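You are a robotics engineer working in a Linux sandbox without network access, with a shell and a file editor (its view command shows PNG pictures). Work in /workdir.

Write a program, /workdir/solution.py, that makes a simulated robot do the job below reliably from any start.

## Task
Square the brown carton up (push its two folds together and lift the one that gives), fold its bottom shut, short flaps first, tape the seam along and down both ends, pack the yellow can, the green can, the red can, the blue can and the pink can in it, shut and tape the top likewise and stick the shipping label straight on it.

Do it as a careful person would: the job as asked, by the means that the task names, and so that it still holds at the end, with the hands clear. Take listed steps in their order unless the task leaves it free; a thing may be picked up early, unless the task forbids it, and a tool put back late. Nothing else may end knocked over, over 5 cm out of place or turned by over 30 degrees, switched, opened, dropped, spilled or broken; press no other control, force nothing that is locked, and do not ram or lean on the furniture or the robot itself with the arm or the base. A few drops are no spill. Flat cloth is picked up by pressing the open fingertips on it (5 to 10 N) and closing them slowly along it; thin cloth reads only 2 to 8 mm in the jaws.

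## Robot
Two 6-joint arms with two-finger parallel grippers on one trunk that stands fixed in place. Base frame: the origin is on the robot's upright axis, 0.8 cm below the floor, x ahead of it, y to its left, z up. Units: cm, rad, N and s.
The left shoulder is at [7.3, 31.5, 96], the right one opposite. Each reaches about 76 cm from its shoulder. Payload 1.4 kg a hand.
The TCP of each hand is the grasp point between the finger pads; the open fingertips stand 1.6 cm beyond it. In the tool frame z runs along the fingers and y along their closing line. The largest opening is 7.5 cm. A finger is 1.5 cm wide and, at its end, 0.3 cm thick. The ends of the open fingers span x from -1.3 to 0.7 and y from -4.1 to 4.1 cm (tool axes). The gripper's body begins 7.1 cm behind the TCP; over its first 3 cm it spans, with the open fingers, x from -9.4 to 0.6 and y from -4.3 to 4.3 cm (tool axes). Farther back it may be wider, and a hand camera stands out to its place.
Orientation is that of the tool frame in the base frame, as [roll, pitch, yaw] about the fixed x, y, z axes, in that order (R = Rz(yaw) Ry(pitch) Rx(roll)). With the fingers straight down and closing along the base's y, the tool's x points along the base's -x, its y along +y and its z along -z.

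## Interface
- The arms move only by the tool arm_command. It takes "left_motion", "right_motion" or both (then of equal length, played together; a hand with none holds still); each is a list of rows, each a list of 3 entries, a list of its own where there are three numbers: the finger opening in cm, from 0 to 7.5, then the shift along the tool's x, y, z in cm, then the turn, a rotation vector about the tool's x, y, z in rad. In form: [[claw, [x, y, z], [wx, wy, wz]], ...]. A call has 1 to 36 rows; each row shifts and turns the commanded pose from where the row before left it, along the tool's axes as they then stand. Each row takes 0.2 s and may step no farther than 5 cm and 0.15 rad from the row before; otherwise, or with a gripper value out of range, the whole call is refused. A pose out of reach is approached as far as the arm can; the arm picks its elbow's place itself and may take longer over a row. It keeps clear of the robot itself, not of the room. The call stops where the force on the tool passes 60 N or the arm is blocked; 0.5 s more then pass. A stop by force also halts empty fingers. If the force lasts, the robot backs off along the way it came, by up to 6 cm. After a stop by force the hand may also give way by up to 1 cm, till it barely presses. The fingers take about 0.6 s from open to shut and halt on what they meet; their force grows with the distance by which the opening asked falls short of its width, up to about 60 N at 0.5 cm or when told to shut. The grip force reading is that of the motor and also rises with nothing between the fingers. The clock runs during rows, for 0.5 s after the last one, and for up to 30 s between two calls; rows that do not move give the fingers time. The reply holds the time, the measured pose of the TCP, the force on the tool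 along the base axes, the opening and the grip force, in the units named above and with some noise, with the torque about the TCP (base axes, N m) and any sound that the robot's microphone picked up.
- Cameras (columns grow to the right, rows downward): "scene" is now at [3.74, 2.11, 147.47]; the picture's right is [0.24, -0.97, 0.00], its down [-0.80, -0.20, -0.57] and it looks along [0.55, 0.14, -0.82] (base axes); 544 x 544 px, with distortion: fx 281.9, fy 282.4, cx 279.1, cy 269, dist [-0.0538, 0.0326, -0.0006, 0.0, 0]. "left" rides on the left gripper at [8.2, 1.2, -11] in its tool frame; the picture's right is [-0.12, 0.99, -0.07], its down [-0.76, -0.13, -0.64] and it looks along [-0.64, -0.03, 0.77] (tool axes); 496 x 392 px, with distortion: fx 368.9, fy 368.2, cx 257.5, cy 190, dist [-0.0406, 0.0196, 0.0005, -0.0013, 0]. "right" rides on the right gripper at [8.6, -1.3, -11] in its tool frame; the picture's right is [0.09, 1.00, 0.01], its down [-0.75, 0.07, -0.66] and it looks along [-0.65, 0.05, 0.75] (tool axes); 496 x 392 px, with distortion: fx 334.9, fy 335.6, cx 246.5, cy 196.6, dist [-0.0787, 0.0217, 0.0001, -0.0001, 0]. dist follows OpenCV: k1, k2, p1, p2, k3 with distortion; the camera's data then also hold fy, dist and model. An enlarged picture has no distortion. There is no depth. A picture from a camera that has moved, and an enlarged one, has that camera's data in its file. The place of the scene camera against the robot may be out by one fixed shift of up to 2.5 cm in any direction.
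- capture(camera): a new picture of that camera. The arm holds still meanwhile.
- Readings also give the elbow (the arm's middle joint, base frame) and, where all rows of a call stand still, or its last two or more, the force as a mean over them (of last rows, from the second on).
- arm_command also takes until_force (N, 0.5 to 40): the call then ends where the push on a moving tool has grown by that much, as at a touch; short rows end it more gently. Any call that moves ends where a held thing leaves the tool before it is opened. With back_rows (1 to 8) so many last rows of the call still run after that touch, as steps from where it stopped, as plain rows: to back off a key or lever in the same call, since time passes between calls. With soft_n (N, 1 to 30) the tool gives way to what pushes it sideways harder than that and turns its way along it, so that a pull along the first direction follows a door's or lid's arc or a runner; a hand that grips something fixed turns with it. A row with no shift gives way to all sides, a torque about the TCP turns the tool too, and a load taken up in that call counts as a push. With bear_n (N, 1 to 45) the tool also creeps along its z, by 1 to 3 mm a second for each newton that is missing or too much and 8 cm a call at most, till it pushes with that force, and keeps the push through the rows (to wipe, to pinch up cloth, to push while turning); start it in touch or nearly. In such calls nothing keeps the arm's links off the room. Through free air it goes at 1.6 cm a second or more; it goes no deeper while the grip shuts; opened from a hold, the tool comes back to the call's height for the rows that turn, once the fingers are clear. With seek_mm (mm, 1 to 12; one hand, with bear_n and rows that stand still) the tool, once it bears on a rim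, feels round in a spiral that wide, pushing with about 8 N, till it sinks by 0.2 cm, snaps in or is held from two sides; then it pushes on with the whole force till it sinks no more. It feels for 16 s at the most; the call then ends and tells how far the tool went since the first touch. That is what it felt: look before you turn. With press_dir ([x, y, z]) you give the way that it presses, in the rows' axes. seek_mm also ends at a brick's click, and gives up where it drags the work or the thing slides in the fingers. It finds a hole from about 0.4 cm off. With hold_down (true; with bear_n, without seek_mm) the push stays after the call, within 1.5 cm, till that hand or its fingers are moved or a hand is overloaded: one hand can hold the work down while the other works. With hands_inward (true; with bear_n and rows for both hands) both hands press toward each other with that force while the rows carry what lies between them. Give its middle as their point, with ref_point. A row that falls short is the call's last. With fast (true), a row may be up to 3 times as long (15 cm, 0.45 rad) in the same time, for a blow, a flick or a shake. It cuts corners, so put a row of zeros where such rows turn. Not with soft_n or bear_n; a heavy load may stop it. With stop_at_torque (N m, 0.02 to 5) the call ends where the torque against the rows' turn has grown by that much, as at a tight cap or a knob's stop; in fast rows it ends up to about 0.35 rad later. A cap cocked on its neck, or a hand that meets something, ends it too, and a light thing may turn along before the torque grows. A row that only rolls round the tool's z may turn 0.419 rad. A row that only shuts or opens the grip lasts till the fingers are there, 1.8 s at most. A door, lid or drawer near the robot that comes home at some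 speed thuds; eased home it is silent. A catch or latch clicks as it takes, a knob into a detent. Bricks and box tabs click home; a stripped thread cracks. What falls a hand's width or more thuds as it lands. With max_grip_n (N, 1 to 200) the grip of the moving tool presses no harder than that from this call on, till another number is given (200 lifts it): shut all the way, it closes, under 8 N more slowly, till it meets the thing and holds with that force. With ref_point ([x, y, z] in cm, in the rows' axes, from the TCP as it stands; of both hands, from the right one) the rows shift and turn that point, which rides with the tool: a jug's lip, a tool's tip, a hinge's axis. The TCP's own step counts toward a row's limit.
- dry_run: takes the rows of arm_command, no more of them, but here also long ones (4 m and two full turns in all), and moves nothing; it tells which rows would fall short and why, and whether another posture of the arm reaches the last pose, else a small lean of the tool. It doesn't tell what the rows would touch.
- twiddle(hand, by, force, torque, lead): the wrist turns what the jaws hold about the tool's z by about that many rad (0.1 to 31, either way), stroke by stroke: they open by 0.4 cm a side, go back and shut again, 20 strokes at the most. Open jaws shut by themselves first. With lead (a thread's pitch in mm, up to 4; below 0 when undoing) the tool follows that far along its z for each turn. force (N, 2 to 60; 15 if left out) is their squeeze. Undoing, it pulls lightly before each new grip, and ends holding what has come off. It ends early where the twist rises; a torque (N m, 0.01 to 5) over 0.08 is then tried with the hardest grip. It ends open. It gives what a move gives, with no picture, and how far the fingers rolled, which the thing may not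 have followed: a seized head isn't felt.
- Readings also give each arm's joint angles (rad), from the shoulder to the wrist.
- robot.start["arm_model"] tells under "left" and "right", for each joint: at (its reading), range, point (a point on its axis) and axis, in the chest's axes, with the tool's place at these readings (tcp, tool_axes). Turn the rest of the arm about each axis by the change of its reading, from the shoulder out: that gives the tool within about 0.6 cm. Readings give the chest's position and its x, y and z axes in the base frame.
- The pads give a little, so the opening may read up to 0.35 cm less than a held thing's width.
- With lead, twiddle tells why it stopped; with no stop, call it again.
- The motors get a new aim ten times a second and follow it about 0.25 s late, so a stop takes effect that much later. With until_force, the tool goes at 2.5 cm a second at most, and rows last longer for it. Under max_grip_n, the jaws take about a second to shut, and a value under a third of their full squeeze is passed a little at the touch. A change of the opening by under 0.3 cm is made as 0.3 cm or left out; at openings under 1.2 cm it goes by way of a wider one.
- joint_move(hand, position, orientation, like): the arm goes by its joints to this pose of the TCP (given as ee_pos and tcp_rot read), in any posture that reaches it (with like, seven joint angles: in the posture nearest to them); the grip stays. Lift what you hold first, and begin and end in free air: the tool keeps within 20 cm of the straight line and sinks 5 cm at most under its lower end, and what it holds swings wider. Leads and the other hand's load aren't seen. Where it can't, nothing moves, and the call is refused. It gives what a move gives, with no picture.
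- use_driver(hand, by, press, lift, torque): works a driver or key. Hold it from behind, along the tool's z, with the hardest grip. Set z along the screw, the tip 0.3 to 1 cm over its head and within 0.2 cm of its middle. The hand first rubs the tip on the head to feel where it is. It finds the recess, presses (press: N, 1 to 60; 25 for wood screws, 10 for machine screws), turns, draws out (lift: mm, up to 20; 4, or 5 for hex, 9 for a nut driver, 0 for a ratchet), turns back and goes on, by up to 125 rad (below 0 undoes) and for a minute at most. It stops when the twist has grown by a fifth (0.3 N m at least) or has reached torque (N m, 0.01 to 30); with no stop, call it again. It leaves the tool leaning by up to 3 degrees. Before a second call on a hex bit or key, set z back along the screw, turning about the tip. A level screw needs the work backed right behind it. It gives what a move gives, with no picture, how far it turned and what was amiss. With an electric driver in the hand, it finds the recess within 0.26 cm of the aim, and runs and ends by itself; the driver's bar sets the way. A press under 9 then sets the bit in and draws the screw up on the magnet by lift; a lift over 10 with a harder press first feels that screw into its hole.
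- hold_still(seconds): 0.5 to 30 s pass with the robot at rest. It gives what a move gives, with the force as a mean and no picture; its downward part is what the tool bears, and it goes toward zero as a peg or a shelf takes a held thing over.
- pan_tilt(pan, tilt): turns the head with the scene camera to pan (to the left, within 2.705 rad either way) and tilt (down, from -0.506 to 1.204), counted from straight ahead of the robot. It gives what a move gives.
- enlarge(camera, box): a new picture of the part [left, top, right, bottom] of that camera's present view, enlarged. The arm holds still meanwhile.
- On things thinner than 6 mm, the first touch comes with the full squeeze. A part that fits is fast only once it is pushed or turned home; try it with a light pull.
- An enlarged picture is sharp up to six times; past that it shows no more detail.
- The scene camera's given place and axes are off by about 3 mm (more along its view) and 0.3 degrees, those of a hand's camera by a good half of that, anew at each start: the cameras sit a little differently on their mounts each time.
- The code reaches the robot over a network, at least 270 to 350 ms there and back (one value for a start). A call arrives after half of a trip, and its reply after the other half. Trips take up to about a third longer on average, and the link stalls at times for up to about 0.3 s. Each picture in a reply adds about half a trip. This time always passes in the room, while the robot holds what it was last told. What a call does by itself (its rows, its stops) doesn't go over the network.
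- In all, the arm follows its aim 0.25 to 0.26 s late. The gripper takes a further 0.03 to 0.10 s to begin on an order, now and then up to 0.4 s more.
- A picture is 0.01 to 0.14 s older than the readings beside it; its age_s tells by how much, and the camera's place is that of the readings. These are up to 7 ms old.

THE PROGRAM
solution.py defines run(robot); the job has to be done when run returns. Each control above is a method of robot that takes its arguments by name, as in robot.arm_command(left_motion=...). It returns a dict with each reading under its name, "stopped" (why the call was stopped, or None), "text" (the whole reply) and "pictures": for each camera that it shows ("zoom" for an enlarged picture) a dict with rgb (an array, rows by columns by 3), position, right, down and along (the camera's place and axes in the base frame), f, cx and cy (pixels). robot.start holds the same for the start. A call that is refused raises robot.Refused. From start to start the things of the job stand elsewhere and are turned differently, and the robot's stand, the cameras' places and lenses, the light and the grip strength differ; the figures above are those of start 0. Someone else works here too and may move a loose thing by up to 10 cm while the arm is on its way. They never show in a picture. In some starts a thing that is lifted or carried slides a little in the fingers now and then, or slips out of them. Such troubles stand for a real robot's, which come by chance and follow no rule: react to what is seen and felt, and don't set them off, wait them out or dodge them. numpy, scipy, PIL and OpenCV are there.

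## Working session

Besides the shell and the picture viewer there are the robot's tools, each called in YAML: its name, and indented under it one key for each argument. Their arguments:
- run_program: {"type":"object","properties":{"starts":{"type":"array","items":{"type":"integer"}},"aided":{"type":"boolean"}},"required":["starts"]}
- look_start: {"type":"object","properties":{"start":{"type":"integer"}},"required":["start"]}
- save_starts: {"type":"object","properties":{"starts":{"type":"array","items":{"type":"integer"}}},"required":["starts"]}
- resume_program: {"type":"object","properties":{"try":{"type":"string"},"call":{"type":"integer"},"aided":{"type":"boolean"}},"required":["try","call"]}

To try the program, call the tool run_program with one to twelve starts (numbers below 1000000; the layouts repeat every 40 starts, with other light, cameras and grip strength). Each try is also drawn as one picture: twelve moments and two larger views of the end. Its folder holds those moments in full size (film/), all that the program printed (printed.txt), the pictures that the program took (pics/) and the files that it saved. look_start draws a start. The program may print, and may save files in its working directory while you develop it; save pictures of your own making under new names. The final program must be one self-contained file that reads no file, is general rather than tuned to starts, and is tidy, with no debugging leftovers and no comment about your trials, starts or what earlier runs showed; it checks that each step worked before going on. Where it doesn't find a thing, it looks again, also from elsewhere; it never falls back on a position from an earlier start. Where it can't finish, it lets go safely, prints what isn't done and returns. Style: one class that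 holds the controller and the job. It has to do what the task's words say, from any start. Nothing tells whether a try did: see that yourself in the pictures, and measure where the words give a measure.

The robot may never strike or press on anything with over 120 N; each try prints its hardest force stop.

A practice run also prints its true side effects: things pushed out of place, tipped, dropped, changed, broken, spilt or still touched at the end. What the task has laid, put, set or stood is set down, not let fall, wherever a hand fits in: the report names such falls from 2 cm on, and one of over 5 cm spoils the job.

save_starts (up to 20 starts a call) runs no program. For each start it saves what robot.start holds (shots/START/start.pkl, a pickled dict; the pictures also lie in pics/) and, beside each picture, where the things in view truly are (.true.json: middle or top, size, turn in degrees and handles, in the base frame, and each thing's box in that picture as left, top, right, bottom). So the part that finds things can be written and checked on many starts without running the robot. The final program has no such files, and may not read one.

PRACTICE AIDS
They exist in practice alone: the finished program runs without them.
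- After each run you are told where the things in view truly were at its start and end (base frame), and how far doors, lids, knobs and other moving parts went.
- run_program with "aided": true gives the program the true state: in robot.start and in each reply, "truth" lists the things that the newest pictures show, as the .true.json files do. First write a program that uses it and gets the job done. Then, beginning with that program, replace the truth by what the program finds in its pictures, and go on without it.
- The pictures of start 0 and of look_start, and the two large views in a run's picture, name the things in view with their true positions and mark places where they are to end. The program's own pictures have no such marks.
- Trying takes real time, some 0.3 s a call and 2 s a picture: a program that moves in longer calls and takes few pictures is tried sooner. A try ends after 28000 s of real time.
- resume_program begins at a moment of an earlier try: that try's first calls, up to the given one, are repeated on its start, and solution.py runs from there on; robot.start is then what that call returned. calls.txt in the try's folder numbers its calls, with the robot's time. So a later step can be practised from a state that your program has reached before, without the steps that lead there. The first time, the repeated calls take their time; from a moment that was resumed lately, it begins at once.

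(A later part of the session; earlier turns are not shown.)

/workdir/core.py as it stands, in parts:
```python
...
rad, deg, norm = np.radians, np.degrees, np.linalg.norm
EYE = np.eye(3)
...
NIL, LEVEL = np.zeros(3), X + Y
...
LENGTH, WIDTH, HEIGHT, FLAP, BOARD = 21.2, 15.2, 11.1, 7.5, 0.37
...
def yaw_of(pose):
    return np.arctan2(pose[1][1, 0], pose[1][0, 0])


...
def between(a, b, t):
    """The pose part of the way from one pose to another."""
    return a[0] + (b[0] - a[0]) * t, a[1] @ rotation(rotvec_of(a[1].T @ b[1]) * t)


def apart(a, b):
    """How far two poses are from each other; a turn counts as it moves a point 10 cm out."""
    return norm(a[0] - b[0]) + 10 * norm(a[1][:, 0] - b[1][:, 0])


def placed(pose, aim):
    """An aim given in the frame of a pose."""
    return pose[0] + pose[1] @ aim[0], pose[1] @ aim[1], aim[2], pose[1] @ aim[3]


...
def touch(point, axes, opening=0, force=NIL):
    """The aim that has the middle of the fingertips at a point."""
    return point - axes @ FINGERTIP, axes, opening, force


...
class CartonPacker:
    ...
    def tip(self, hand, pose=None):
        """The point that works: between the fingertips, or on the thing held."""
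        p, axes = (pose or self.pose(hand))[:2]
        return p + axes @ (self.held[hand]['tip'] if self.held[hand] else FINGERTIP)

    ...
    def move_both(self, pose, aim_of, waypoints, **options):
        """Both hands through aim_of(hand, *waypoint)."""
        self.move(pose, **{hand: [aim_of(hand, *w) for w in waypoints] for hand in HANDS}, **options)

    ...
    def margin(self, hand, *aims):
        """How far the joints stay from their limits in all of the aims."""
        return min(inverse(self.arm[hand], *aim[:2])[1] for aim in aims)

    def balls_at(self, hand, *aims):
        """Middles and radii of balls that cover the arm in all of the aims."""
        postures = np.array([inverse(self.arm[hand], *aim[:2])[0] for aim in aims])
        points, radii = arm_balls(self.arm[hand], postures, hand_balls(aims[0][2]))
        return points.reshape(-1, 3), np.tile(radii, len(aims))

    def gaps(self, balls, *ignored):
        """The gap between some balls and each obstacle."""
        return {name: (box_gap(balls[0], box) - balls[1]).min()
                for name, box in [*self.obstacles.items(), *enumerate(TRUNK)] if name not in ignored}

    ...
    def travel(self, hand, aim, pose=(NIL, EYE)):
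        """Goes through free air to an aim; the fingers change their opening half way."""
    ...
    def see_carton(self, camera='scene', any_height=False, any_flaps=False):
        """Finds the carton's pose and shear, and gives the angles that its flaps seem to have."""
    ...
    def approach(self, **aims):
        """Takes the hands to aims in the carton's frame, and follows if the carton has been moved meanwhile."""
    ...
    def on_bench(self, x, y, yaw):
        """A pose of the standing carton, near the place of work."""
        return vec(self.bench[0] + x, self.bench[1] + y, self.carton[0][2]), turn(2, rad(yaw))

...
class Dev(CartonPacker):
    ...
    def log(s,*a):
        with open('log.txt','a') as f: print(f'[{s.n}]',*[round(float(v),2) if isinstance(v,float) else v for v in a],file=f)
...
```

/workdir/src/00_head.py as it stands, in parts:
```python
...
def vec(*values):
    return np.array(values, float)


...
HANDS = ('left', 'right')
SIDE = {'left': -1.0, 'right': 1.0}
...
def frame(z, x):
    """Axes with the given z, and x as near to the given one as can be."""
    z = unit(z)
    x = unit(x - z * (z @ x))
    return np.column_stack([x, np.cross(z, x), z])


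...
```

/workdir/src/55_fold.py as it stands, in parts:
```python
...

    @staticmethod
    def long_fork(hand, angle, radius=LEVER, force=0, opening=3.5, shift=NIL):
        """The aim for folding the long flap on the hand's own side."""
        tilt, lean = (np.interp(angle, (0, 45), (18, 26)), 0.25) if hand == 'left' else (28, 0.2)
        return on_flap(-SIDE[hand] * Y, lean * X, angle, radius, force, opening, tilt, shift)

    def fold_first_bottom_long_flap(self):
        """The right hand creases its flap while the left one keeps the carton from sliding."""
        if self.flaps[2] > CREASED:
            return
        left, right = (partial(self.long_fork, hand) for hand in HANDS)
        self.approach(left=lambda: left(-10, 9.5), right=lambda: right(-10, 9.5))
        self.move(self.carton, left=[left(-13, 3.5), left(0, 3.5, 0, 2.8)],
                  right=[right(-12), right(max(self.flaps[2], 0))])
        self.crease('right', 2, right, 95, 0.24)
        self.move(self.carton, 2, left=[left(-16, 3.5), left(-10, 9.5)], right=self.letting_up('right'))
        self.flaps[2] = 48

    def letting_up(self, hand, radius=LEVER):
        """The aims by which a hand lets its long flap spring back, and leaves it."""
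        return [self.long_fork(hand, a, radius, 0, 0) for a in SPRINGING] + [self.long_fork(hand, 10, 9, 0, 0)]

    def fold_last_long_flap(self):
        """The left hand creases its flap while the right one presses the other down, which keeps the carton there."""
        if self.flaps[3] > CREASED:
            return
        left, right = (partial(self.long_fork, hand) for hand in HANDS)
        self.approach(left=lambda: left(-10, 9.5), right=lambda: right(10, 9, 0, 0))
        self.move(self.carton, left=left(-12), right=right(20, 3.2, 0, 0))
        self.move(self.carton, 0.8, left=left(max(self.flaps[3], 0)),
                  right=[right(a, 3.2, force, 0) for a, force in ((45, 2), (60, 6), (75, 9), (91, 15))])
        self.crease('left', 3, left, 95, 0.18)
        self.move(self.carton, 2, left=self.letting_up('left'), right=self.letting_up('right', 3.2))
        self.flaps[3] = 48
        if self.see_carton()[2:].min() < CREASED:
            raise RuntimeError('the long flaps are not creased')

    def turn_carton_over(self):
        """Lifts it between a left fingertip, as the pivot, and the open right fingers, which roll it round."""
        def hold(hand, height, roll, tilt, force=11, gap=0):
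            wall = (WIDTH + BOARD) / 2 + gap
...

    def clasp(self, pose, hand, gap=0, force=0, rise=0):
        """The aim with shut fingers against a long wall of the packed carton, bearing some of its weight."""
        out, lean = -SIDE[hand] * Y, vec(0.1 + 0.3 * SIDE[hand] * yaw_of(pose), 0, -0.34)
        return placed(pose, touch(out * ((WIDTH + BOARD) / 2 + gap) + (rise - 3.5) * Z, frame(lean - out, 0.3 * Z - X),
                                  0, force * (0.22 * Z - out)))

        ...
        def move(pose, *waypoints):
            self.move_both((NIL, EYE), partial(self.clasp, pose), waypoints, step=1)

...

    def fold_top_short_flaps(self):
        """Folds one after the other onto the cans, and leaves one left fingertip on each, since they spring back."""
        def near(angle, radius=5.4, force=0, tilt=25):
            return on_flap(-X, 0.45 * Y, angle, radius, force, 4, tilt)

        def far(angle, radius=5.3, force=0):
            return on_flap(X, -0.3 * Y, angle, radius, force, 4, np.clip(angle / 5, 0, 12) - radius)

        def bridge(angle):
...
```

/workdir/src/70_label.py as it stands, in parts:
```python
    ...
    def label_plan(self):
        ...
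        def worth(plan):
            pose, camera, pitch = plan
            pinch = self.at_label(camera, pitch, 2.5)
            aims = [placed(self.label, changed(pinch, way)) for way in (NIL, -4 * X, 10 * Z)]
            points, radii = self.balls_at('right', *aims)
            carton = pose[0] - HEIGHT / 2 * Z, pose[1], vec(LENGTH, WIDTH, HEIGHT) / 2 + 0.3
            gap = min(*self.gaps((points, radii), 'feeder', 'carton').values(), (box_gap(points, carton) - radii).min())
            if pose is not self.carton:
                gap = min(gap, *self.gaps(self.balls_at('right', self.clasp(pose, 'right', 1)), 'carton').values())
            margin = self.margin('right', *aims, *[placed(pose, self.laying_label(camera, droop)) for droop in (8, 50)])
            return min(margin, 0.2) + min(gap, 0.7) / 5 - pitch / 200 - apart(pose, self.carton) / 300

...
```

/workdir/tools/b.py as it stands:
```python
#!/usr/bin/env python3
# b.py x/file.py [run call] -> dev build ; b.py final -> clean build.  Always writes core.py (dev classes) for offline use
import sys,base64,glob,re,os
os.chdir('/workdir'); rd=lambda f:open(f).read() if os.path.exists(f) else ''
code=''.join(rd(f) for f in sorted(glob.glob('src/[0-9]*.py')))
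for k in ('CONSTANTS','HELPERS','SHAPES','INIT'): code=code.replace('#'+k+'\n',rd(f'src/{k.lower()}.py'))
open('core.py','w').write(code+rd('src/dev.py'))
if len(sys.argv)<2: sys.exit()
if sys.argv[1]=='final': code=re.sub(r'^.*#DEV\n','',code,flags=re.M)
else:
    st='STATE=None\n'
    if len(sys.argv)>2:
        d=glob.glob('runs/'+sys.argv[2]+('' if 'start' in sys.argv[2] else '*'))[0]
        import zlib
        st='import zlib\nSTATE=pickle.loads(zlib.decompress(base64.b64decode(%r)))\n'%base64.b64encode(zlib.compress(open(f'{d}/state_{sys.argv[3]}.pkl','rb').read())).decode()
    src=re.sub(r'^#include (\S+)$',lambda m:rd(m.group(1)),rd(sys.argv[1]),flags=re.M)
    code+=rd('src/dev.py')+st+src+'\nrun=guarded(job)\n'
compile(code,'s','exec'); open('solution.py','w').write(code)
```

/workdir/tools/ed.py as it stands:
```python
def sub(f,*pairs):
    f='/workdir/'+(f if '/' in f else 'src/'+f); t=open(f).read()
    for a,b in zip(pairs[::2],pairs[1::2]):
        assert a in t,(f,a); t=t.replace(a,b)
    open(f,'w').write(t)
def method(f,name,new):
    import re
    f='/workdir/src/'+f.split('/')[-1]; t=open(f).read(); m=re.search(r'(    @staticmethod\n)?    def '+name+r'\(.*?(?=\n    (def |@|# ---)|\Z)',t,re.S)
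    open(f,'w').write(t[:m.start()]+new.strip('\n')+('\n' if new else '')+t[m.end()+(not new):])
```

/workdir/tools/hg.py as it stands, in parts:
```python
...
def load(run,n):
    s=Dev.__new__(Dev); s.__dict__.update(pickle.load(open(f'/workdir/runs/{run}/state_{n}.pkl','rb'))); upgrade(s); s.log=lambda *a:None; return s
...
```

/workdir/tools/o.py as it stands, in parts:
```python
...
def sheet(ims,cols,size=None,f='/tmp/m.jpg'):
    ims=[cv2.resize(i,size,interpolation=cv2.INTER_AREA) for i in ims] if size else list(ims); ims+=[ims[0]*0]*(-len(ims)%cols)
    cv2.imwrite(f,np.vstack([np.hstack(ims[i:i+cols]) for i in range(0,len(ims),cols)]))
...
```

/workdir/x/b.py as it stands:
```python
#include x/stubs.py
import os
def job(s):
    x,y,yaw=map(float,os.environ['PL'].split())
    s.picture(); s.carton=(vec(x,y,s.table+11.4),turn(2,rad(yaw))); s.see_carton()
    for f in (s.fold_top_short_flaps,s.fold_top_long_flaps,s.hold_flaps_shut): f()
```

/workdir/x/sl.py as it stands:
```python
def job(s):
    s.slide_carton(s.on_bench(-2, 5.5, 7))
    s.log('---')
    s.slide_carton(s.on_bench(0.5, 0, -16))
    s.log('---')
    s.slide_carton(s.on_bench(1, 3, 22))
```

resume_program:
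  try: "114_start301"
  call: 396
  aided: true

```text
start 301: the program ran to its end; ended at 877 s after 39 calls; force stops 0; side effects: the hand isn't clear of order box; picture: runs/115_start301/film.png
truly, at the start (base frame, cm): brown carton middle [44.3, 0.0, 74.3], turned -87.0 degrees; yellow can middle [47.8, 37.5, 78.3], turned 66.0 degrees; brown carton inside top [39.4, -0.3, 82.0], turned -87.0 degrees; green can middle [38.0, 26.4, 78.3], turned 153.0 degrees; red can middle [42.8, 17.5, 78.3], turned 177.0 degrees; blue can middle [63.1, 26.8, 78.3], turned 140.0 degrees; pink can middle [30.6, 20.7, 78.3], turned 64.0 degrees; brown carton back bottom flap middle [35.8, -15.5, 75.2], turned to 0.0 degrees (shut 90.0, open 0.0); brown carton front bottom flap middle [35.0, -0.5, 74.3], turned to 0.0 degrees (shut 90.0, open 0.0); brown carton left bottom flap middle [35.2, 2.5, 74.9], turned to 0.0 degrees (shut 90.0, open 0.0); brown carton back wall middle [45.2, -15.0, 75.2], turned to 178.0 degrees (shut 90.0, open 0.0); brown carton left wall middle [44.2, 3.0, 74.9], turned to 2.0 degrees (shut 90.0, open 0.0); brown carton back top flap middle [54.5, -14.5, 75.2], turned to 0.0 degrees (shut 90.0, open 0.0); brown carton front top flap middle [53.7, 0.5, 74.3], turned to 0.0 degrees (shut 90.0, open 0.0); brown carton left top flap middle [53.2, 3.5, 74.9], turned to 0.0 degrees (shut 90.0, open 0.0)
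truly, at the end (base frame, cm): brown carton middle [45.2, -4.3, 79.8], turned -175.0 degrees; yellow can middle [50.1, 0.6, 79.0], turned 132.0 degrees; brown carton inside top [44.5, 3.4, 74.9], turned -175.0 degrees; green can middle [44.0, -0.4, 78.8], turned -9.0 degrees; red can middle [37.0, -0.8, 79.0], turned 75.0 degrees; blue can middle [46.1, 7.8, 78.9], turned -136.0 degrees; pink can middle [39.2, 6.5, 79.0], turned -21.0 degrees; shipping label middle [44.8, -52.7, 81.6], turned -94.0 degrees; brown carton front top flap middle [45.2, -4.3, 89.2], turned to 0.5 degrees (shut 90.0, open 0.0); brown carton back top flap middle [43.2, 11.0, 89.2], turned to -0.4 degrees (shut 90.0, open 0.0); brown carton back wall middle [43.2, 11.0, 79.8], turned to 92.6 degrees (shut 90.0, open 0.0); brown carton front bottom flap middle [44.8, -0.5, 74.3], turned to 90.0 degrees (shut 90.0, open 0.0); brown carton left top flap middle [54.8, 4.2, 88.8], turned to -0.2 degrees (shut 90.0, open 0.0); brown carton back bottom flap middle [43.5, 7.2, 74.3], turned to 90.0 degrees (shut 90.0, open 0.0); brown carton right top flap middle [33.5, 2.4, 88.8], turned to -0.2 degrees (shut 90.0, open 0.0); brown carton left wall middle [54.8, 4.2, 79.8], turned to 87.4 degrees (shut 90.0, open 0.0)
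truly, parts that move: brown carton back bottom flap turns from 90 (shut) to 0 (open) degrees: 0 at the start, -14.7 to 90.5 on the way, 90 at the end; brown carton front bottom flap turns from 90 (shut) to 0 (open) degrees: 0 at the start, -12.7 to 90.5 on the way, 90 at the end; brown carton left bottom flap turns from 90 (shut) to 0 (open) degrees: 0 at the start, -0.4 to 161.5 on the way, 89.7 at the end; brown carton back wall turns from 90 (shut) to 0 (open) degrees: 178 at the start, 45 to 178 on the way, 92.6 at the end; brown carton left wall turns from 90 (shut) to 0 (open) degrees: 2 at the start, 2 to 135 on the way, 87.4 at the end; brown carton back top flap turns from 90 (shut) to 0 (open) degrees: 0 at the start, -0.4 to 3.5 on the way, -0.4 at the end; brown carton front top flap turns from 90 (shut) to 0 (open) degrees: 0 at the start, -2 to 2.9 on the way, 0.5 at the end; brown carton left top flap turns from 90 (shut) to 0 (open) degrees: 0 at the start, -0.2 to 0 on the way, -0.2 at the end
```

```bash
cd /workdir && cut -c1-150 runs/115_start301/log.txt; ls runs/115_start301/*.jpg | tr '\n' ' ' | sed 's#runs/115_start301/##g'
```

```text
[400] see carton [ 37.8   8.6  85.8 -18.   90.    0.    0.    0.    0. ] 0.95 T lw87
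[402] led [39.    5.5  85.79] 7.0 [ 2.   8.5 -2.8] [-3.6 -6.1 -2.9]
[403] see carton [ 37.7   6.7  85.8 -14.   90.    0.    0.    0.    0. ] 0.94 T lw87
[403] tips [ 0.3  7.8 -2.8] [ 0.4 -7.8 -2.9]
[404] led [40.07  4.53 85.79] 24.09 [ 5.4  8.  -2.6] [-3.4 -5.1 -2.8]
[405] see carton [39.7  6.2 85.8 -6.  91.   0.   0.   0.   0. ] 0.94 T lw87
[405] tips [ 1.1  8.  -2.6] [ 0.2 -7.7 -2.8]
[406] led [39.48  3.98 85.79] 34.71 [ 7.1  7.3 -2.8] [-3.  -4.9 -2.8]
[407] see carton [39.8  6.2 85.8 -6.  90.   0.   0.   0.   0. ] 0.94 T lw87
[407] tips [ 0.5  7.9 -2.8] [ 0.9 -7.8 -2.8]
[408] led [38.86  3.45 85.79] 45.35 [ 8.8  6.1 -3.4] [-2.9 -4.5 -2.9]
[409] see carton [39.7  6.2 85.8 -7.  91.   0.   0.   0.   0. ] 0.92 T lw87
[409] tips [ 0.1  7.9 -3.4] [ 1.2 -7.9 -2.9]
[411] see carton [39.8  6.2 85.8 -7.  91.   0.   0.   0.   0. ] 0.94 T lw87
[411] ---
[414] see carton [39.8  6.2 85.8 -7.  91.   0.   0.   0.   0. ] 0.94 T 
[416] led [41.5   0.   85.79] -16.0 [ 0.5  8.5 -3. ] [-1.5 -6.8 -2.8]
[417] see carton [ 41.2   1.   85.8 -21.   91.    0.    0.    0.    0. ] 0.95 T lw87
[417] tips [ 0.2  7.7 -3. ] [-0.3 -7.7 -2.8]
[418] led [41.7  -0.76 85.79] -11.73 [ 0.7  8.4 -2.9] [-2.  -6.8 -2.8]
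[419] see carton [ 41.1   0.1  85.8 -20.   91.    0.    0.    0.    0. ] 0.94 T lw87
[419] tips [ 0.3  7.8 -2.9] [-0.2 -7.7 -2.8]
[421] see carton [ 41.1   0.1  85.8 -20.   91.    0.    0.    0.    0. ] 0.95 T lw87
[421] ---
[424] see carton [ 41.1   0.1  85.8 -20.   91.    0.    0.    0.    0. ] 0.95 T 
[426] led [42.    3.   85.79] 22.0 [ 3.3  7.5 -2.5] [-1.4 -7.2 -3.1]
[427] see carton [43.6  3.4 85.8 -1.  90.   0.   0.   0.   0. ] 0.93 T lw87
[427] tips [-1.4  7.7 -2.5] [-0.1 -7.7 -3.1]
[428] led [40.75  2.65 85.79] 40.28 [ 5.6  6.9 -3.6] [-2.1 -6.9 -3. ]
[429] see carton [43.7  5.6 85.8 12.  89.   0.   0.   0.   0. ] 0.81 T lw87
[429] tips [-1.8  6.5 -3.6] [-2.1 -9.3 -3. ]
[430] LEANT 11.21
[430] led [39.38  0.61 85.79] 48.16 [ 8.4  6.3 -4.2] [-1.2 -6.  -2.5]
[431] see carton [43.4  3.4 85.8  1.  89.   0.   0.   0.   0. ] 0.92 T lw87
[431] tips [-3.   7.7 -4.2] [-0.4 -7.6 -2.5]
[432] LEANT 22.92
[432] led [38.29  0.31 85.79] 64.93 [ 9.7  3.9 -2.2] [-2.3 -6.4 -2.5]
[433] see carton [42.9  4.5 85.8 12.  88.   0.   0.   0.   0. ] 0.82 T lw87
[433] tips [-2.8  6.9 -2.2] [-1.7 -8.9 -2.5]
[434] LEANT 22.92
[435] see carton [43.4  3.7 85.8  5.  92.   0.   0.   0.   0. ] 0.93 T lw87
[435] FAILED s.slide_carton(s.on_bench(1, 3, 22)) | raise RuntimeError('the carton does not follow the hands') | RuntimeError: the carton does not fol
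[435] CHECKPOINT end t 876.5
p400z.jpg p403z.jpg p405z.jpg p407z.jpg p409z.jpg p411z.jpg p414z.jpg p417z.jpg p419z.jpg p421z.jpg p424z.jpg p427z.jpg p429z.jpg p431z.jpg p433z.jpg p435z.jpg 
```

```bash
cd /workdir && grep -n -A12 "def hand_balls" src/00_head.py; grep -n -A8 "^def frame" src/00_head.py; grep -n "JOINT_\|FINGERTIP" src/00_head.py | head; cat > /tmp/c.py <<'EOF'
import sys; sys.path.insert(0,"/workdir/tools"); from hg import *; from o import *
s=load('114_start301',396)
def clasp(pose,hand,gap,rise,tilt,cam,l0,w=7):
    out=-SIDE[hand]*Y; f=vec(l0+0.3*SIDE[hand]*yaw_of(pose),0,-tilt)-out
    return placed(pose,touch(out*((WIDTH+BOARD)/2+gap)+(rise-3.5)*Z,frame(f,-cam*out) if cam else frame(f,0.3*Z-X),w*abs(cam)))
print(s.bench)
for cam,tilt,l0 in [(0,0.34,0.1)]+[(c,t,l) for c in (1,-1) for t in (0.34,0.5,0.7,1) for l in (0,0.1,0.2)]:
    o=[]
    for P in ((-3,9,-18),(-2,5.5,7),(0.5,0,-16),(1,3,22),(1,9,22)):
        r=[]
        for h in HANDS:
            A=[clasp(s.on_bench(P[0]+dx,*P[1:]),h,g,z,tilt,cam,l0) for dx in (0,2.5) for g,z in ((0,0),(3,3))]
            g=s.gaps(s.balls_at(h,*A))
            r+=['%5.2f'%s.margin(h,*A)]
            gm=min(g[k] for k in g if k=='table' or isinstance(k,int))
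            r+=['%4.1f'%gm]
        o.append(' '.join(r))
    print(cam,tilt,l0,' | '.join(o))
EOF
python3 tools/b.py; python3 /tmp/c.py
```

```text
121:def hand_balls(opening):
122-    """Balls (x, y, z, radius) in the tool frame that cover the gripper and its camera."""
123-    w = opening / 2
124-    half = np.array([(-0.3, w + 0.1, 0.8, 0.9), (-1, w + 0.2, -1.5, 1.5), (-1.8, w + 0.4, -4.3, 2.3),
125-                     (-5, w + 0.6, -6, 2), (-1.7, 2, -9, 2.9), (-7, 2, -9, 2.9)])
126-    middle = [(-4.4, 0, -13, 3.5), (-4.4, 0, -17, 4.5), (8.6, 0, -11.7, 2.5), (3.5, 0, -11.5, 1.6)]
127-    return np.vstack([middle, half, half * vec(1, -1, 1, 1)])
128-
129-
130-def arm_balls(arm, postures, balls):
131-    """Middles and radii of balls that cover the arm and the given balls on its tool."""
132-    _, fore, (_, wrist), (neck, _), tool = links(arm, postures)
133-    parts = (fore, FOREARM_BALLS), ((neck, wrist), WRIST_BALLS), (tool, balls)
72:def frame(z, x):
73-    """Axes with the given z, and x as near to the given one as can be."""
74-    z = unit(z)
75-    x = unit(x - z * (z @ x))
76-    return np.column_stack([x, np.cross(z, x), z])
77-
78-
79-def links(arm, q):
80-    """Origin and axes of upper arm, forearm, wrist, hand and tool, for one posture or many."""
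31:JOINT_LOW = vec(-2.583, -1.536, 0.035, -1.536, 0.035, -2.059)
32:JOINT_HIGH = vec(3.019, 2.059, 3.054, 1.536, 3.107, 2.059)
33:JOINT_STIFFNESS = vec(80, 80, 80, 10, 10, 10)
34:JOINT_SAG = rad(vec(0, 1.0, 0.33, 2.9, 3.3, 0))
35:JOINT_PLAY = rad(vec(0.17, 0.04, 0, 0, 0.15, 0.05))
36:JOINT_LEVER = vec(45, 45, 35, 22, 17, 9)
39:FINGERTIP = vec(0, 0, 1.6)
110:    return q, min((q - JOINT_LOW).min(), (JOINT_HIGH - q).min(), (upper + fore - span) / 10)
[41.    0.   74.32]
0 0.34 0.1 -0.00  4.5  0.36  4.9 |  0.30  5.0  0.34  5.0 |  0.29  5.1  0.43  4.9 |  0.42  4.8  0.18  5.1 |  0.32  4.8  0.29  5.1
1 0.34 0 -0.10  0.4 -1.03  1.6 |  0.29  1.7  0.14  1.7 |  0.28  1.6 -0.61  1.6 | -0.71  1.6 -0.03  1.6 | -0.23  1.6  0.19  1.6
1 0.34 0.1  0.06  1.5 -0.79  1.8 |  0.29  1.6  0.19  1.6 |  0.29  1.7 -0.44  1.8 | -0.55  1.8  0.29  1.9 | -0.18  1.8  0.29  1.9
1 0.34 0.2  0.25  2.2 -0.54  1.5 |  0.31  1.7  0.25  1.9 |  0.28  2.2 -0.26  1.6 | -0.36  1.6  0.28  2.2 | -0.08  1.6  0.31  2.2
1 0.5 0  0.10  3.3 -0.83  3.3 |  0.34  3.4  0.20  3.4 |  0.42  3.3 -0.39  3.3 | -0.46  3.3  0.19  3.3 | -0.06  3.3  0.27  3.3
1 0.5 0.1  0.25  3.3 -0.70  3.5 |  0.34  3.3  0.22  3.3 |  0.42  3.3 -0.32  3.5 | -0.39  3.5  0.42  3.3 | -0.05  3.5  0.42  3.3
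1 0.5 0.2  0.42  3.4 -0.56  2.9 |  0.34  3.3  0.25  3.3 |  0.41  3.4 -0.23  3.3 | -0.30  3.3  0.41  3.4 | -0.01  3.3  0.43  3.4
1 0.7 0  0.25  5.2 -0.69  5.2 |  0.32  5.3  0.23  5.3 |  0.50  5.2 -0.26  5.2 | -0.32  5.2  0.30  5.2 |  0.01  5.2  0.32  5.2
1 0.7 0.1  0.38  5.1 -0.62  5.4 |  0.32  5.3  0.23  5.1 |  0.57  5.1 -0.23  5.4 | -0.30  5.4  0.50  5.1 |  0.01  5.4  0.52  5.1
1 0.7 0.2  0.53  4.9 -0.55  5.2 |  0.32  5.1  0.24  5.1 |  0.56  5.0 -0.19  5.2 | -0.26  5.2  0.56  4.9 |  0.02  5.2  0.57  4.9
1 1 0  0.37  7.1 -0.59  7.1 |  0.29  7.3  0.22  7.3 |  0.54  7.1 -0.19  7.1 | -0.25  7.0  0.36  7.0 |  0.03  7.0  0.34  7.0
1 1 0.1  0.48  6.7 -0.56  7.4 |  0.29  7.2  0.22  6.9 |  0.65  6.8 -0.18  7.4 | -0.24  7.4  0.53  6.7 |  0.03  7.4  0.51  6.7
1 1 0.2  0.60  6.4 -0.53  7.0 |  0.28  6.8  0.22  6.6 |  0.65  6.4 -0.17  7.0 | -0.23  7.1  0.69  6.3 |  0.03  7.1  0.52  6.3
-1 0.34 0 -0.67  1.9  0.53  1.9 |  0.29  1.7  0.32  1.7 | -0.11  1.9  0.41  1.9 |  0.40  2.1 -0.20  2.1 |  0.30  2.1  0.17  2.1
-1 0.34 0.1 -0.82  2.7  0.43  1.6 |  0.31  1.8  0.37  2.2 | -0.10  2.6  0.51  1.6 |  0.39  1.6 -0.18  2.9 |  0.35  1.6  0.23  2.9
-1 0.34 0.2 -0.88  3.7  0.34  2.0 |  0.36  2.4  0.45  3.1 | -0.00  3.6  0.38  2.1 |  0.26  1.9 -0.08  3.9 |  0.30  1.9  0.30  3.9
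-1 0.5 0 -0.37  3.9  0.61  3.9 |  0.43  3.7  0.46  3.7 |  0.13  3.8  0.54  3.8 |  0.53  3.9  0.05  3.9 |  0.45  3.9  0.33  3.9
-1 0.5 0.1 -0.44  4.3  0.52  3.7 |  0.45  3.8  0.50  4.0 |  0.14  4.2  0.60  3.7 |  0.47  3.7  0.06  4.4 |  0.49  3.7  0.35  4.4
-1 0.5 0.2 -0.48  4.8  0.45  3.9 |  0.44  4.1  0.56  4.5 |  0.17  4.8  0.48  3.9 |  0.36  3.8  0.10  4.9 |  0.38  3.8  0.38  4.9
-1 0.7 0 -0.13  6.1  0.72  6.1 |  0.58  6.1  0.61  6.1 |  0.29  6.1  0.68  6.1 |  0.68  6.1  0.22  6.1 |  0.60  6.1  0.43  6.1
-1 0.7 0.1 -0.17  6.3  0.65  6.1 |  0.61  6.1  0.65  6.2 |  0.29  6.3  0.71  6.1 |  0.58  6.1  0.22  6.3 |  0.59  6.1  0.44  6.3
-1 0.7 0.2 -0.19  6.3  0.58  6.1 |  0.54  6.2  0.70  6.4 |  0.31  6.4  0.61  6.1 |  0.48  6.1  0.24  6.3 |  0.48  6.1  0.45  6.3
-1 1 0  0.07  7.5  0.87  7.5 |  0.77  7.7  0.79  7.7 |  0.42  7.5  0.85  7.5 |  0.79  7.4  0.35  7.4 |  0.79  7.4  0.40  7.4
-1 1 0.1  0.06  7.1  0.82  7.8 |  0.75  7.6  0.82  7.4 |  0.42  7.2  0.84  7.8 |  0.71  7.8  0.35  7.1 |  0.70  7.8  0.52  7.1
-1 1 0.2  0.05  6.8  0.76  7.5 |  0.66  7.3  0.84  7.0 |  0.42  6.8  0.76  7.4 |  0.64  7.5  0.36  6.7 |  0.61  7.5  0.52  6.7
```

```bash
cd /workdir && python3 - <<'EOF'
import sys; sys.path.insert(0,'tools')
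from ed import *
s=open('src/55_fold.py').read()
a=s.index('    def clasp(self'); b=s.index('    def fold_top_short_flaps')
s=s[:a]+'''    @staticmethod
    def clasp(hand, camera=1, gap=0, force=0, rise=0):
        """The aim with both fingertips on a long wall of the packed carton, bearing some of its weight.

        The hand's camera is below (1) or above (-1).
        """
        out = -SIDE[hand] * Y
        return touch(out * (WIDTH / 2 + BOARD + gap) + (rise - 3.5) * Z, frame(-out - 0.65 * Z, camera * out), 7.5,
                     force * (0.22 * Z - out))

    def slide_carton(self, goal):
        """Takes the packed carton between both hands and leads it to a pose, and on by what it is seen to trail."""
        def reach(hand, camera):
            return self.margin(hand, *[placed(pose, self.clasp(hand, camera, 3)) for pose in (start, goal)])

        def clasp(hand, *waypoint):
            return self.clasp(hand, max((1, -1), key=partial(reach, hand)), *waypoint)

        start = self.carton
        if apart(start, goal) < 2:
            return
        self.approach(**{hand: partial(clasp, hand, 3, 0, 3) for hand in HANDS})
        self.move_both(self.carton, clasp, [(1.7,), (0,), (0, 12)])
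        led, ahead = self.carton, goal
        for _ in range(3):
            self.move(step=1, **{hand: [placed(between(led, ahead, t), clasp(hand, 0, 12)) for t in (0.3, 0.6, 1)]
                                 for hand in HANDS})
            self.carton, led = between(self.carton, goal, 0.8), ahead
            self.log('led', led[0], deg(yaw_of(led)), *[((self.tip(h) - led[0]) @ led[1]).round(1) for h in HANDS])  #DEV
            self.see_carton()
            self.log('tips', *[((self.tip(h) - self.carton[0]) @ self.carton[1]).round(1) for h in HANDS])  #DEV
            if not 1.2 < apart(self.carton, goal) < 6:
                break
            ahead = between(led, (led[0] + goal[0] - self.carton[0], led[1] @ self.carton[1].T @ goal[1]), 0.8)
        self.move_both(self.carton, clasp, [(0, 12), (0,), (1,), (2.5, 0, 4)], step=1)
        self.see_carton()
        if apart(self.carton, goal) > 4:
            raise RuntimeError('the carton does not follow the hands')

'''+s[b:]
open('src/55_fold.py','w').write(s)
sub('src/70_label.py',"""                gap = min(gap, *self.gaps(self.balls_at('right', self.clasp(pose, 'right', 1)), 'carton').values())
""","""                clasping = self.balls_at('right', placed(pose, self.clasp('right', gap=1)))
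                gap = min(gap, *self.gaps(clasping, 'carton').values())
""")
EOF
python3 tools/b.py x/sl.py 114_start301 396
```

```text
(no output)
```

resume_program:
  try: "114_start301"
  call: 396

```text
start 301: the program ran to its end; ended at 835 s after 13 calls; force stops 0; side effects: order box left is still touched; order box left top is still touched; picture: runs/116_start301/film.png
truly, at the start (base frame, cm): brown carton middle [44.3, 0.0, 74.3], turned -87.0 degrees; yellow can middle [47.8, 37.5, 78.3], turned 66.0 degrees; brown carton inside top [39.4, -0.3, 82.0], turned -87.0 degrees; green can middle [38.0, 26.4, 78.3], turned 153.0 degrees; red can middle [42.8, 17.5, 78.3], turned 177.0 degrees; blue can middle [63.1, 26.8, 78.3], turned 140.0 degrees; pink can middle [30.6, 20.7, 78.3], turned 64.0 degrees; brown carton back bottom flap middle [35.8, -15.5, 75.2], turned to 0.0 degrees (shut 90.0, open 0.0); brown carton front bottom flap middle [35.0, -0.5, 74.3], turned to 0.0 degrees (shut 90.0, open 0.0); brown carton left bottom flap middle [35.2, 2.5, 74.9], turned to 0.0 degrees (shut 90.0, open 0.0); brown carton back wall middle [45.2, -15.0, 75.2], turned to 178.0 degrees (shut 90.0, open 0.0); brown carton left wall middle [44.2, 3.0, 74.9], turned to 2.0 degrees (shut 90.0, open 0.0); brown carton back top flap middle [54.5, -14.5, 75.2], turned to 0.0 degrees (shut 90.0, open 0.0); brown carton front top flap middle [53.7, 0.5, 74.3], turned to 0.0 degrees (shut 90.0, open 0.0); brown carton left top flap middle [53.2, 3.5, 74.9], turned to 0.0 degrees (shut 90.0, open 0.0)
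truly, at the end (base frame, cm): brown carton middle [31.0, -4.9, 79.8], turned 168.0 degrees; yellow can middle [37.1, -1.8, 79.0], turned 115.0 degrees; brown carton inside top [32.6, 2.6, 74.9], turned 168.0 degrees; green can middle [31.0, -0.9, 78.8], turned -26.0 degrees; red can middle [24.2, 0.7, 79.0], turned 58.0 degrees; blue can middle [35.4, 6.4, 79.0], turned -153.0 degrees; pink can middle [28.4, 7.1, 79.0], turned -38.0 degrees; shipping label middle [44.8, -52.7, 81.6], turned -94.0 degrees; brown carton back top flap middle [33.5, 10.2, 89.2], turned to -0.4 degrees (shut 90.0, open 0.0); brown carton front top flap middle [31.0, -4.9, 89.2], turned to 0.5 degrees (shut 90.0, open 0.0); brown carton back wall middle [33.5, 10.2, 79.8], turned to 92.5 degrees (shut 90.0, open 0.0); brown carton left top flap middle [42.7, 0.4, 88.8], turned to -0.2 degrees (shut 90.0, open 0.0); brown carton left wall middle [42.7, 0.4, 79.8], turned to 87.5 degrees (shut 90.0, open 0.0); brown carton left bottom flap middle [38.9, 1.0, 74.7], turned to 89.8 degrees (shut 90.0, open 0.0); brown carton front bottom flap middle [31.8, -1.2, 74.3], turned to 90.1 degrees (shut 90.0, open 0.0); brown carton back bottom flap middle [32.7, 6.5, 74.3], turned to 90.1 degrees (shut 90.0, open 0.0)
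truly, parts that move: brown carton back bottom flap turns from 90 (shut) to 0 (open) degrees: 0 at the start, 0 to 90.2 on the way, 90.1 at the end; brown carton front bottom flap turns from 90 (shut) to 0 (open) degrees: 0 at the start, 0 to 90.2 on the way, 90.1 at the end; brown carton left bottom flap turns from 90 (shut) to 0 (open) degrees: 0 at the start, 0 to 89.9 on the way, 89.8 at the end; brown carton back wall turns from 90 (shut) to 0 (open) degrees: 178 at the start, 92.5 to 178 on the way, 92.5 at the end; brown carton left wall turns from 90 (shut) to 0 (open) degrees: 2 at the start, 2 to 87.5 on the way, 87.5 at the end; brown carton back top flap turns from 90 (shut) to 0 (open) degrees: 0 at the start, -0.4 to 0 on the way, -0.4 at the end; brown carton front top flap turns from 90 (shut) to 0 (open) degrees: 0 at the start, 0 to 0.5 on the way, 0.5 at the end; brown carton left top flap turns from 90 (shut) to 0 (open) degrees: 0 at the start, -0.2 to 0 on the way, -0.2 at the end
```

```bash
cd /workdir && cut -c1-130 runs/116_start301/log.txt
```

```text
[400] see carton [ 37.8   8.6  85.8 -18.   90.    0.    0.    0.    0. ] 0.96 T lw87
[402] led [39.    5.5  85.79] 7.0 [ 1.   8.3 -2.9] [ 0.4 -7.6 -2.6]
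[403] see carton [35.2  5.5 85.8  4.  92.   0.   0.   0.   0. ] 0.93 T lw87
[403] tips [ 4.3  8.1 -2.9] [ 4.6 -7.8 -2.6]
[404] led [42.01  5.53 85.79] 9.72 [ 1.3  8.3 -2.4] [ 0.1 -7.1 -2.5]
[405] see carton [35.1  5.2 85.8  5.  92.   0.   0.   0.   0. ] 0.93 T lw87
[405] tips [ 7.5  8.1 -2.4] [ 7.6 -7.3 -2.5]
[406] led [45.11  5.78 85.79] 11.36 [ 1.2  8.3 -2.5] [-0.4 -6.9 -2.4]
[407] see carton [35.1  5.2 85.8  5.  92.   0.   0.   0.   0. ] 0.94 T lw87
[407] tips [10.2  8.1 -2.5] [10.4 -7.1 -2.4]
[409] see carton [ 31.5   2.9  85.8 -12.   90.    0.    0.    0.    0. ] 0.94 T lw87
[409] FAILED s.slide_carton(s.on_bench(-2, 5.5, 7)) | raise RuntimeError('the carton does not follow the hands') | RuntimeError: t
[409] CHECKPOINT end t 834.4
```

```bash
cd /workdir && rm -f /tmp/m.jpg && python3 - <<'EOF'
import sys; sys.path.insert(0,"/workdir/tools"); from o import *
sheet([cv2.imread(f) for f in sorted(glob.glob('runs/116_start301/p*z.jpg'))[:4]],2,(520,520))
EOF
```

```text
(no output)
```

View /tmp/m.jpg

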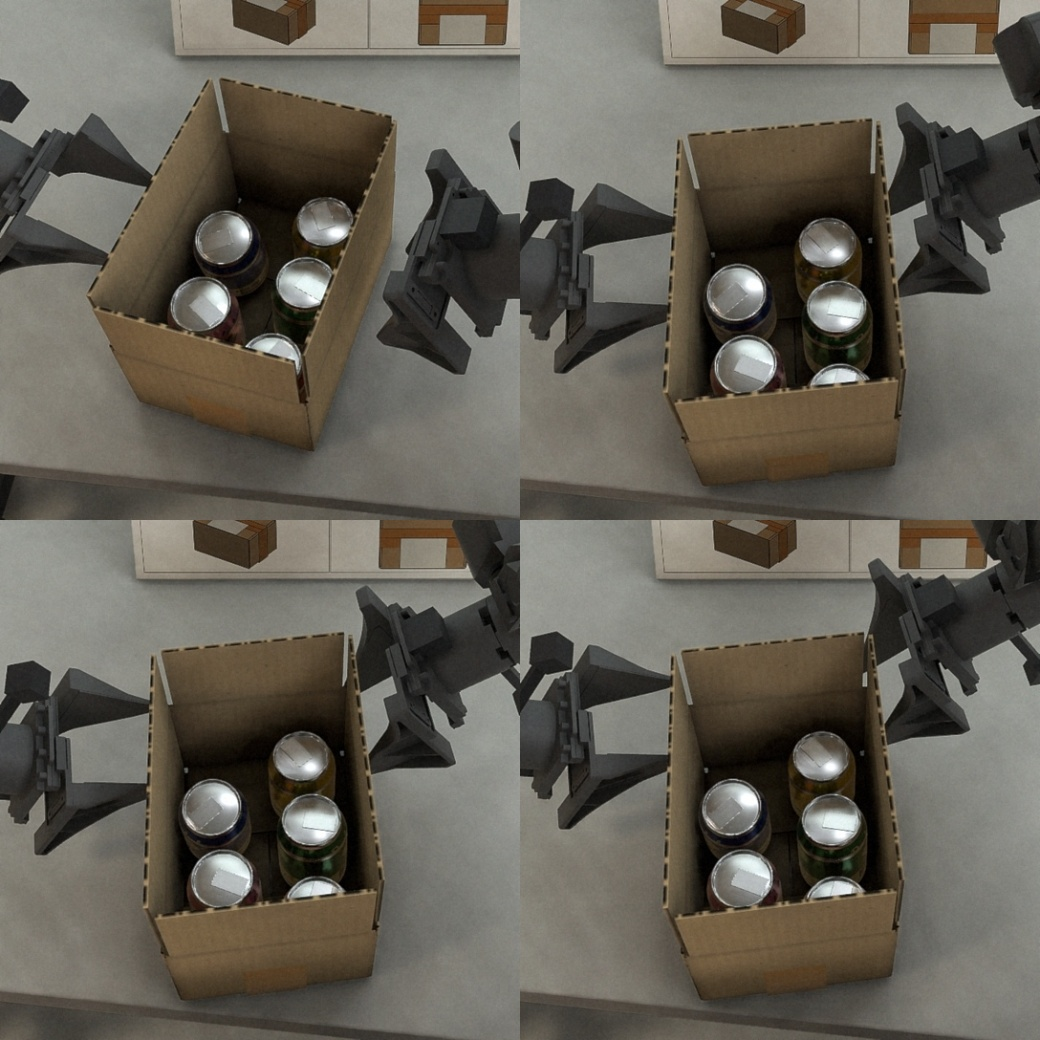

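```bash
cd /workdir && cat > x/sl2.py <<'EOF'
def job(s):
    def trial(name,goal,F,tilt,lift,old=()):
        start=s.carton
        def cl0(pose,hand,cam,gap=0,force=0,rise=0):
            out=-SIDE[hand]*Y
            if hand in old:
                lean=vec(0.1+0.3*SIDE[hand]*yaw_of(pose),0,-0.34)
                return placed(pose,touch(out*((WIDTH+BOARD)/2+gap)+(rise-3.5)*Z,frame(lean-out,0.3*Z-X),0,force*(lift*Z-out)))
            return placed(pose,touch(out*(WIDTH/2+BOARD+gap)+(rise-3.5)*Z,frame(-out-tilt*Z,cam*out),7.5,force*(lift*Z-out)))
        cams={h:max((1,-1),key=lambda c:s.margin(h,*[cl0(p,h,c,3) for p in (start,goal)])) for h in HANDS}
        cl=lambda pose,h,*w:cl0(pose,h,cams[h],*w)
        for h in HANDS: s.travel(h,cl(start,h,3,0,3))
        s.move_both((NIL,EYE),partial(cl,start),[(1.7,),(0,),(0,F)],step=1)
        s.move(step=1,**{h:[cl(between(start,goal,t),h,0,F) for t in (0.3,0.6,1)] for h in HANDS})
        lag=[((s.tip(h)-goal[0])@goal[1]).round(1) for h in HANDS]
        s.move_both((NIL,EYE),partial(cl,goal),[(0,),(1,),(2.5,0,4)],step=1)
        s.carton=goal; s.see_carton()
        s.log('RES',name,F,tilt,lift,old,list(cams.values()),'want',(goal[0]-start[0])[:2].round(1),round(deg(yaw_of(goal)-yaw_of(start))),'err',(s.carton[0]-goal[0])[:2].round(1),round(deg(yaw_of(s.carton)-yaw_of(goal))),'lag',*lag)
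    A,B,C,P=[s.on_bench(*v) for v in ((-2,5.5,7),(0.5,0,-16),(1,3,22),(-3,9,-18))]
    for F,tilt,lift,old in ((20,0.65,0.15,()),(20,0.65,0,()),(16,0.45,0.15,()),(16,0.65,0.2,('left',))):
        for n,g in zip('ABCP',(A,B,C,P)): trial(n,g,F,tilt,lift,old)
EOF
python3 tools/b.py x/sl2.py 114_start301 396
```

```text
(no output)
```

resume_program:
  try: "114_start301"
  call: 396

```text
start 301: the program ran to its end; ended at 1063 s after 97 calls; force stops 0; side effects: the hand isn't clear of order box; picture: runs/117_start301/film.png
truly, at the start (base frame, cm): brown carton middle [44.3, 0.0, 74.3], turned -87.0 degrees; yellow can middle [47.8, 37.5, 78.3], turned 66.0 degrees; brown carton inside top [39.4, -0.3, 82.0], turned -87.0 degrees; green can middle [38.0, 26.4, 78.3], turned 153.0 degrees; red can middle [42.8, 17.5, 78.3], turned 177.0 degrees; blue can middle [63.1, 26.8, 78.3], turned 140.0 degrees; pink can middle [30.6, 20.7, 78.3], turned 64.0 degrees; brown carton back bottom flap middle [35.8, -15.5, 75.2], turned to 0.0 degrees (shut 90.0, open 0.0); brown carton front bottom flap middle [35.0, -0.5, 74.3], turned to 0.0 degrees (shut 90.0, open 0.0); brown carton left bottom flap middle [35.2, 2.5, 74.9], turned to 0.0 degrees (shut 90.0, open 0.0); brown carton back wall middle [45.2, -15.0, 75.2], turned to 178.0 degrees (shut 90.0, open 0.0); brown carton left wall middle [44.2, 3.0, 74.9], turned to 2.0 degrees (shut 90.0, open 0.0); brown carton back top flap middle [54.5, -14.5, 75.2], turned to 0.0 degrees (shut 90.0, open 0.0); brown carton front top flap middle [53.7, 0.5, 74.3], turned to 0.0 degrees (shut 90.0, open 0.0); brown carton left top flap middle [53.2, 3.5, 74.9], turned to 0.0 degrees (shut 90.0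, open 0.0)
truly, at the end (base frame, cm): brown carton middle [40.0, 1.0, 79.8], turned 173.0 degrees; yellow can middle [46.2, 4.2, 79.0], turned 118.0 degrees; brown carton inside top [41.0, 8.6, 74.9], turned 173.0 degrees; green can middle [39.7, 4.8, 78.8], turned -23.0 degrees; red can middle [32.9, 6.0, 79.0], turned 63.0 degrees; blue can middle [43.5, 12.4, 79.0], turned -151.0 degrees; pink can middle [36.5, 12.8, 79.0], turned -32.0 degrees; shipping label middle [44.8, -52.7, 81.6], turned -94.0 degrees; brown carton back top flap middle [41.3, 16.3, 89.2], turned to -0.1 degrees (shut 90.0, open 0.0); brown carton front top flap middle [40.1, 1.1, 89.2], turned to 1.4 degrees (shut 90.0, open 0.0); brown carton back wall middle [41.3, 16.3, 79.8], turned to 92.5 degrees (shut 90.0, open 0.0); brown carton right top flap middle [30.1, 9.9, 88.8], turned to -0.2 degrees (shut 90.0, open 0.0); brown carton back bottom flap middle [40.8, 12.5, 74.3], turned to 90.0 degrees (shut 90.0, open 0.0); brown carton right wall middle [30.1, 10.0, 79.8], turned to 87.5 degrees (shut 90.0, open 0.0); brown carton front bottom flap middle [40.5, 4.8, 74.3], turned to 90.0 degrees (shut 90.0, open 0.0); brown carton left top flap middle [51.3, 7.3, 88.8], turned to -0.2 degrees (shut 90.0, open 0.0)
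truly, parts that move: brown carton back bottom flap turns from 90 (shut) to 0 (open) degrees: 0 at the start, 0 to 90.2 on the way, 90 at the end; brown carton front bottom flap turns from 90 (shut) to 0 (open) degrees: 0 at the start, 0 to 90.2 on the way, 90 at the end; brown carton left bottom flap turns from 90 (shut) to 0 (open) degrees: 0 at the start, 0 to 89.9 on the way, 89.7 at the end; brown carton back wall turns from 90 (shut) to 0 (open) degrees: 178 at the start, 92.5 to 178 on the way, 92.5 at the end; brown carton left wall turns from 90 (shut) to 0 (open) degrees: 2 at the start, 2 to 87.5 on the way, 87.5 at the end; brown carton back top flap turns from 90 (shut) to 0 (open) degrees: 0 at the start, -0.4 to 0 on the way, -0.1 at the end; brown carton front top flap turns from 90 (shut) to 0 (open) degrees: 0 at the start, 0 to 2.1 on the way, 1.4 at the end; brown carton left top flap turns from 90 (shut) to 0 (open) degrees: 0 at the start, -0.2 to 0 on the way, -0.2 at the end
```

```bash
cd /workdir && grep -v "see carton" runs/117_start301/log.txt | cut -c1-160
```

```text
[403] RES A 20 0.65 0.15 () [-1, 1] want [ 1.2 -3.1] 25 err [-2.7  0.3] 0 lag [ 0.6  8.3 -2.8] [ 0.6 -6.9 -2. ]
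[409] RES B 20 0.65 0.15 () [-1, 1] want [ 5.2 -5.8] -23 err [-3.2  2.2] 3 lag [ 0.9  9.2 -2.3] [-0.2 -5.8 -0.7]
[415] RES C 20 0.65 0.15 () [1, 1] want [3.7 0.8] 35 err [-6.  -2.9] -3 lag [ 1.   6.7 -1.7] [ 0.1 -7.9 -2.8]
[421] RES P 20 0.65 0.15 () [1, 1] want [2.  8.9] -37 err [-4.5  0.2] 4 lag [-0.4  6.6 -2.3] [ 0.4 -8.7 -4. ]
[427] RES A 20 0.65 0 () [-1, 1] want [ 5.5 -3.7] 21 err [-7.6  0.4] -3 lag [ 0.7  8.9 -4.2] [-0.4 -6.2 -2.8]
[433] RES B 20 0.65 0 () [-1, 1] want [10.1 -5.9] -20 err [-9.1  3.1] 7 lag [-2.4  8.3 -4.9] [ 0.2 -6.3 -1.9]
[439] RES C 20 0.65 0 () [1, 1] want [ 9.6 -0.1] 31 err [-9.5 -0.8] -23 lag [ 0.9  9.1 -3.1] [-6.3 -6.7 -3.6]
[445] RES P 20 0.65 0 () [-1, 1] want [5.5 6.8] -17 err [-5.2  0.2] 1 lag [-0.3  6.6 -2.7] [-0.6 -9.  -4.7]
[451] RES A 16 0.45 0.15 () [-1, 1] want [ 6.2 -3.7] 24 err [-7.   0.2] -2 lag [ 0.8  8.7 -2.7] [ 0.1 -6.4 -1.8]
[457] RES B 16 0.45 0.15 () [-1, 1] want [ 9.5 -5.7] -21 err [-8.4  2.9] 6 lag [ 0.1  9.  -3.2] [ 0.6 -6.  -0.9]
[463] RES C 16 0.45 0.15 () [1, 1] want [8.9 0.1] 32 err [-9.1 -2.2] -11 lag [ 2.3  7.6 -1.6] [-0.8 -7.1 -2.7]
[469] RES P 16 0.45 0.15 () [-1, 1] want [5.1 8.2] -29 err [-6.4  1.2] 6 lag [-0.1  7.3 -2.7] [ 0.4 -8.1 -3.4]
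[475] RES A 16 0.65 0.2 ('left',) [1, 1] want [ 7.4 -4.7] 19 err [-4.  -0.1] -1 lag [-1.8  7.9 -2.5] [ 0.8 -7.3 -2.4]
[481] RES B 16 0.65 0.2 ('left',) [1, 1] want [ 6.5 -5.4] -22 err [-0.6  1. ] 1 lag [-1.1  8.4 -3. ] [ 0.8 -6.7 -1.7]
[487] RES C 16 0.65 0.2 ('left',) [1, 1] want [1.1 2. ] 37 err [-0.9  2.7] -8 lag [ 3.5  7.6 -2.3] [-2.7 -7.8 -2.6]
[493] RES P 16 0.65 0.2 ('left',) [1, 1] want [-3.1  3.3] -32 err [ 1.9 -0.2] 11 lag [-0.2  7.8 -2.8] [ 4.1 -7.9 -1.7]
[493] CHECKPOINT end t 1062.5
```

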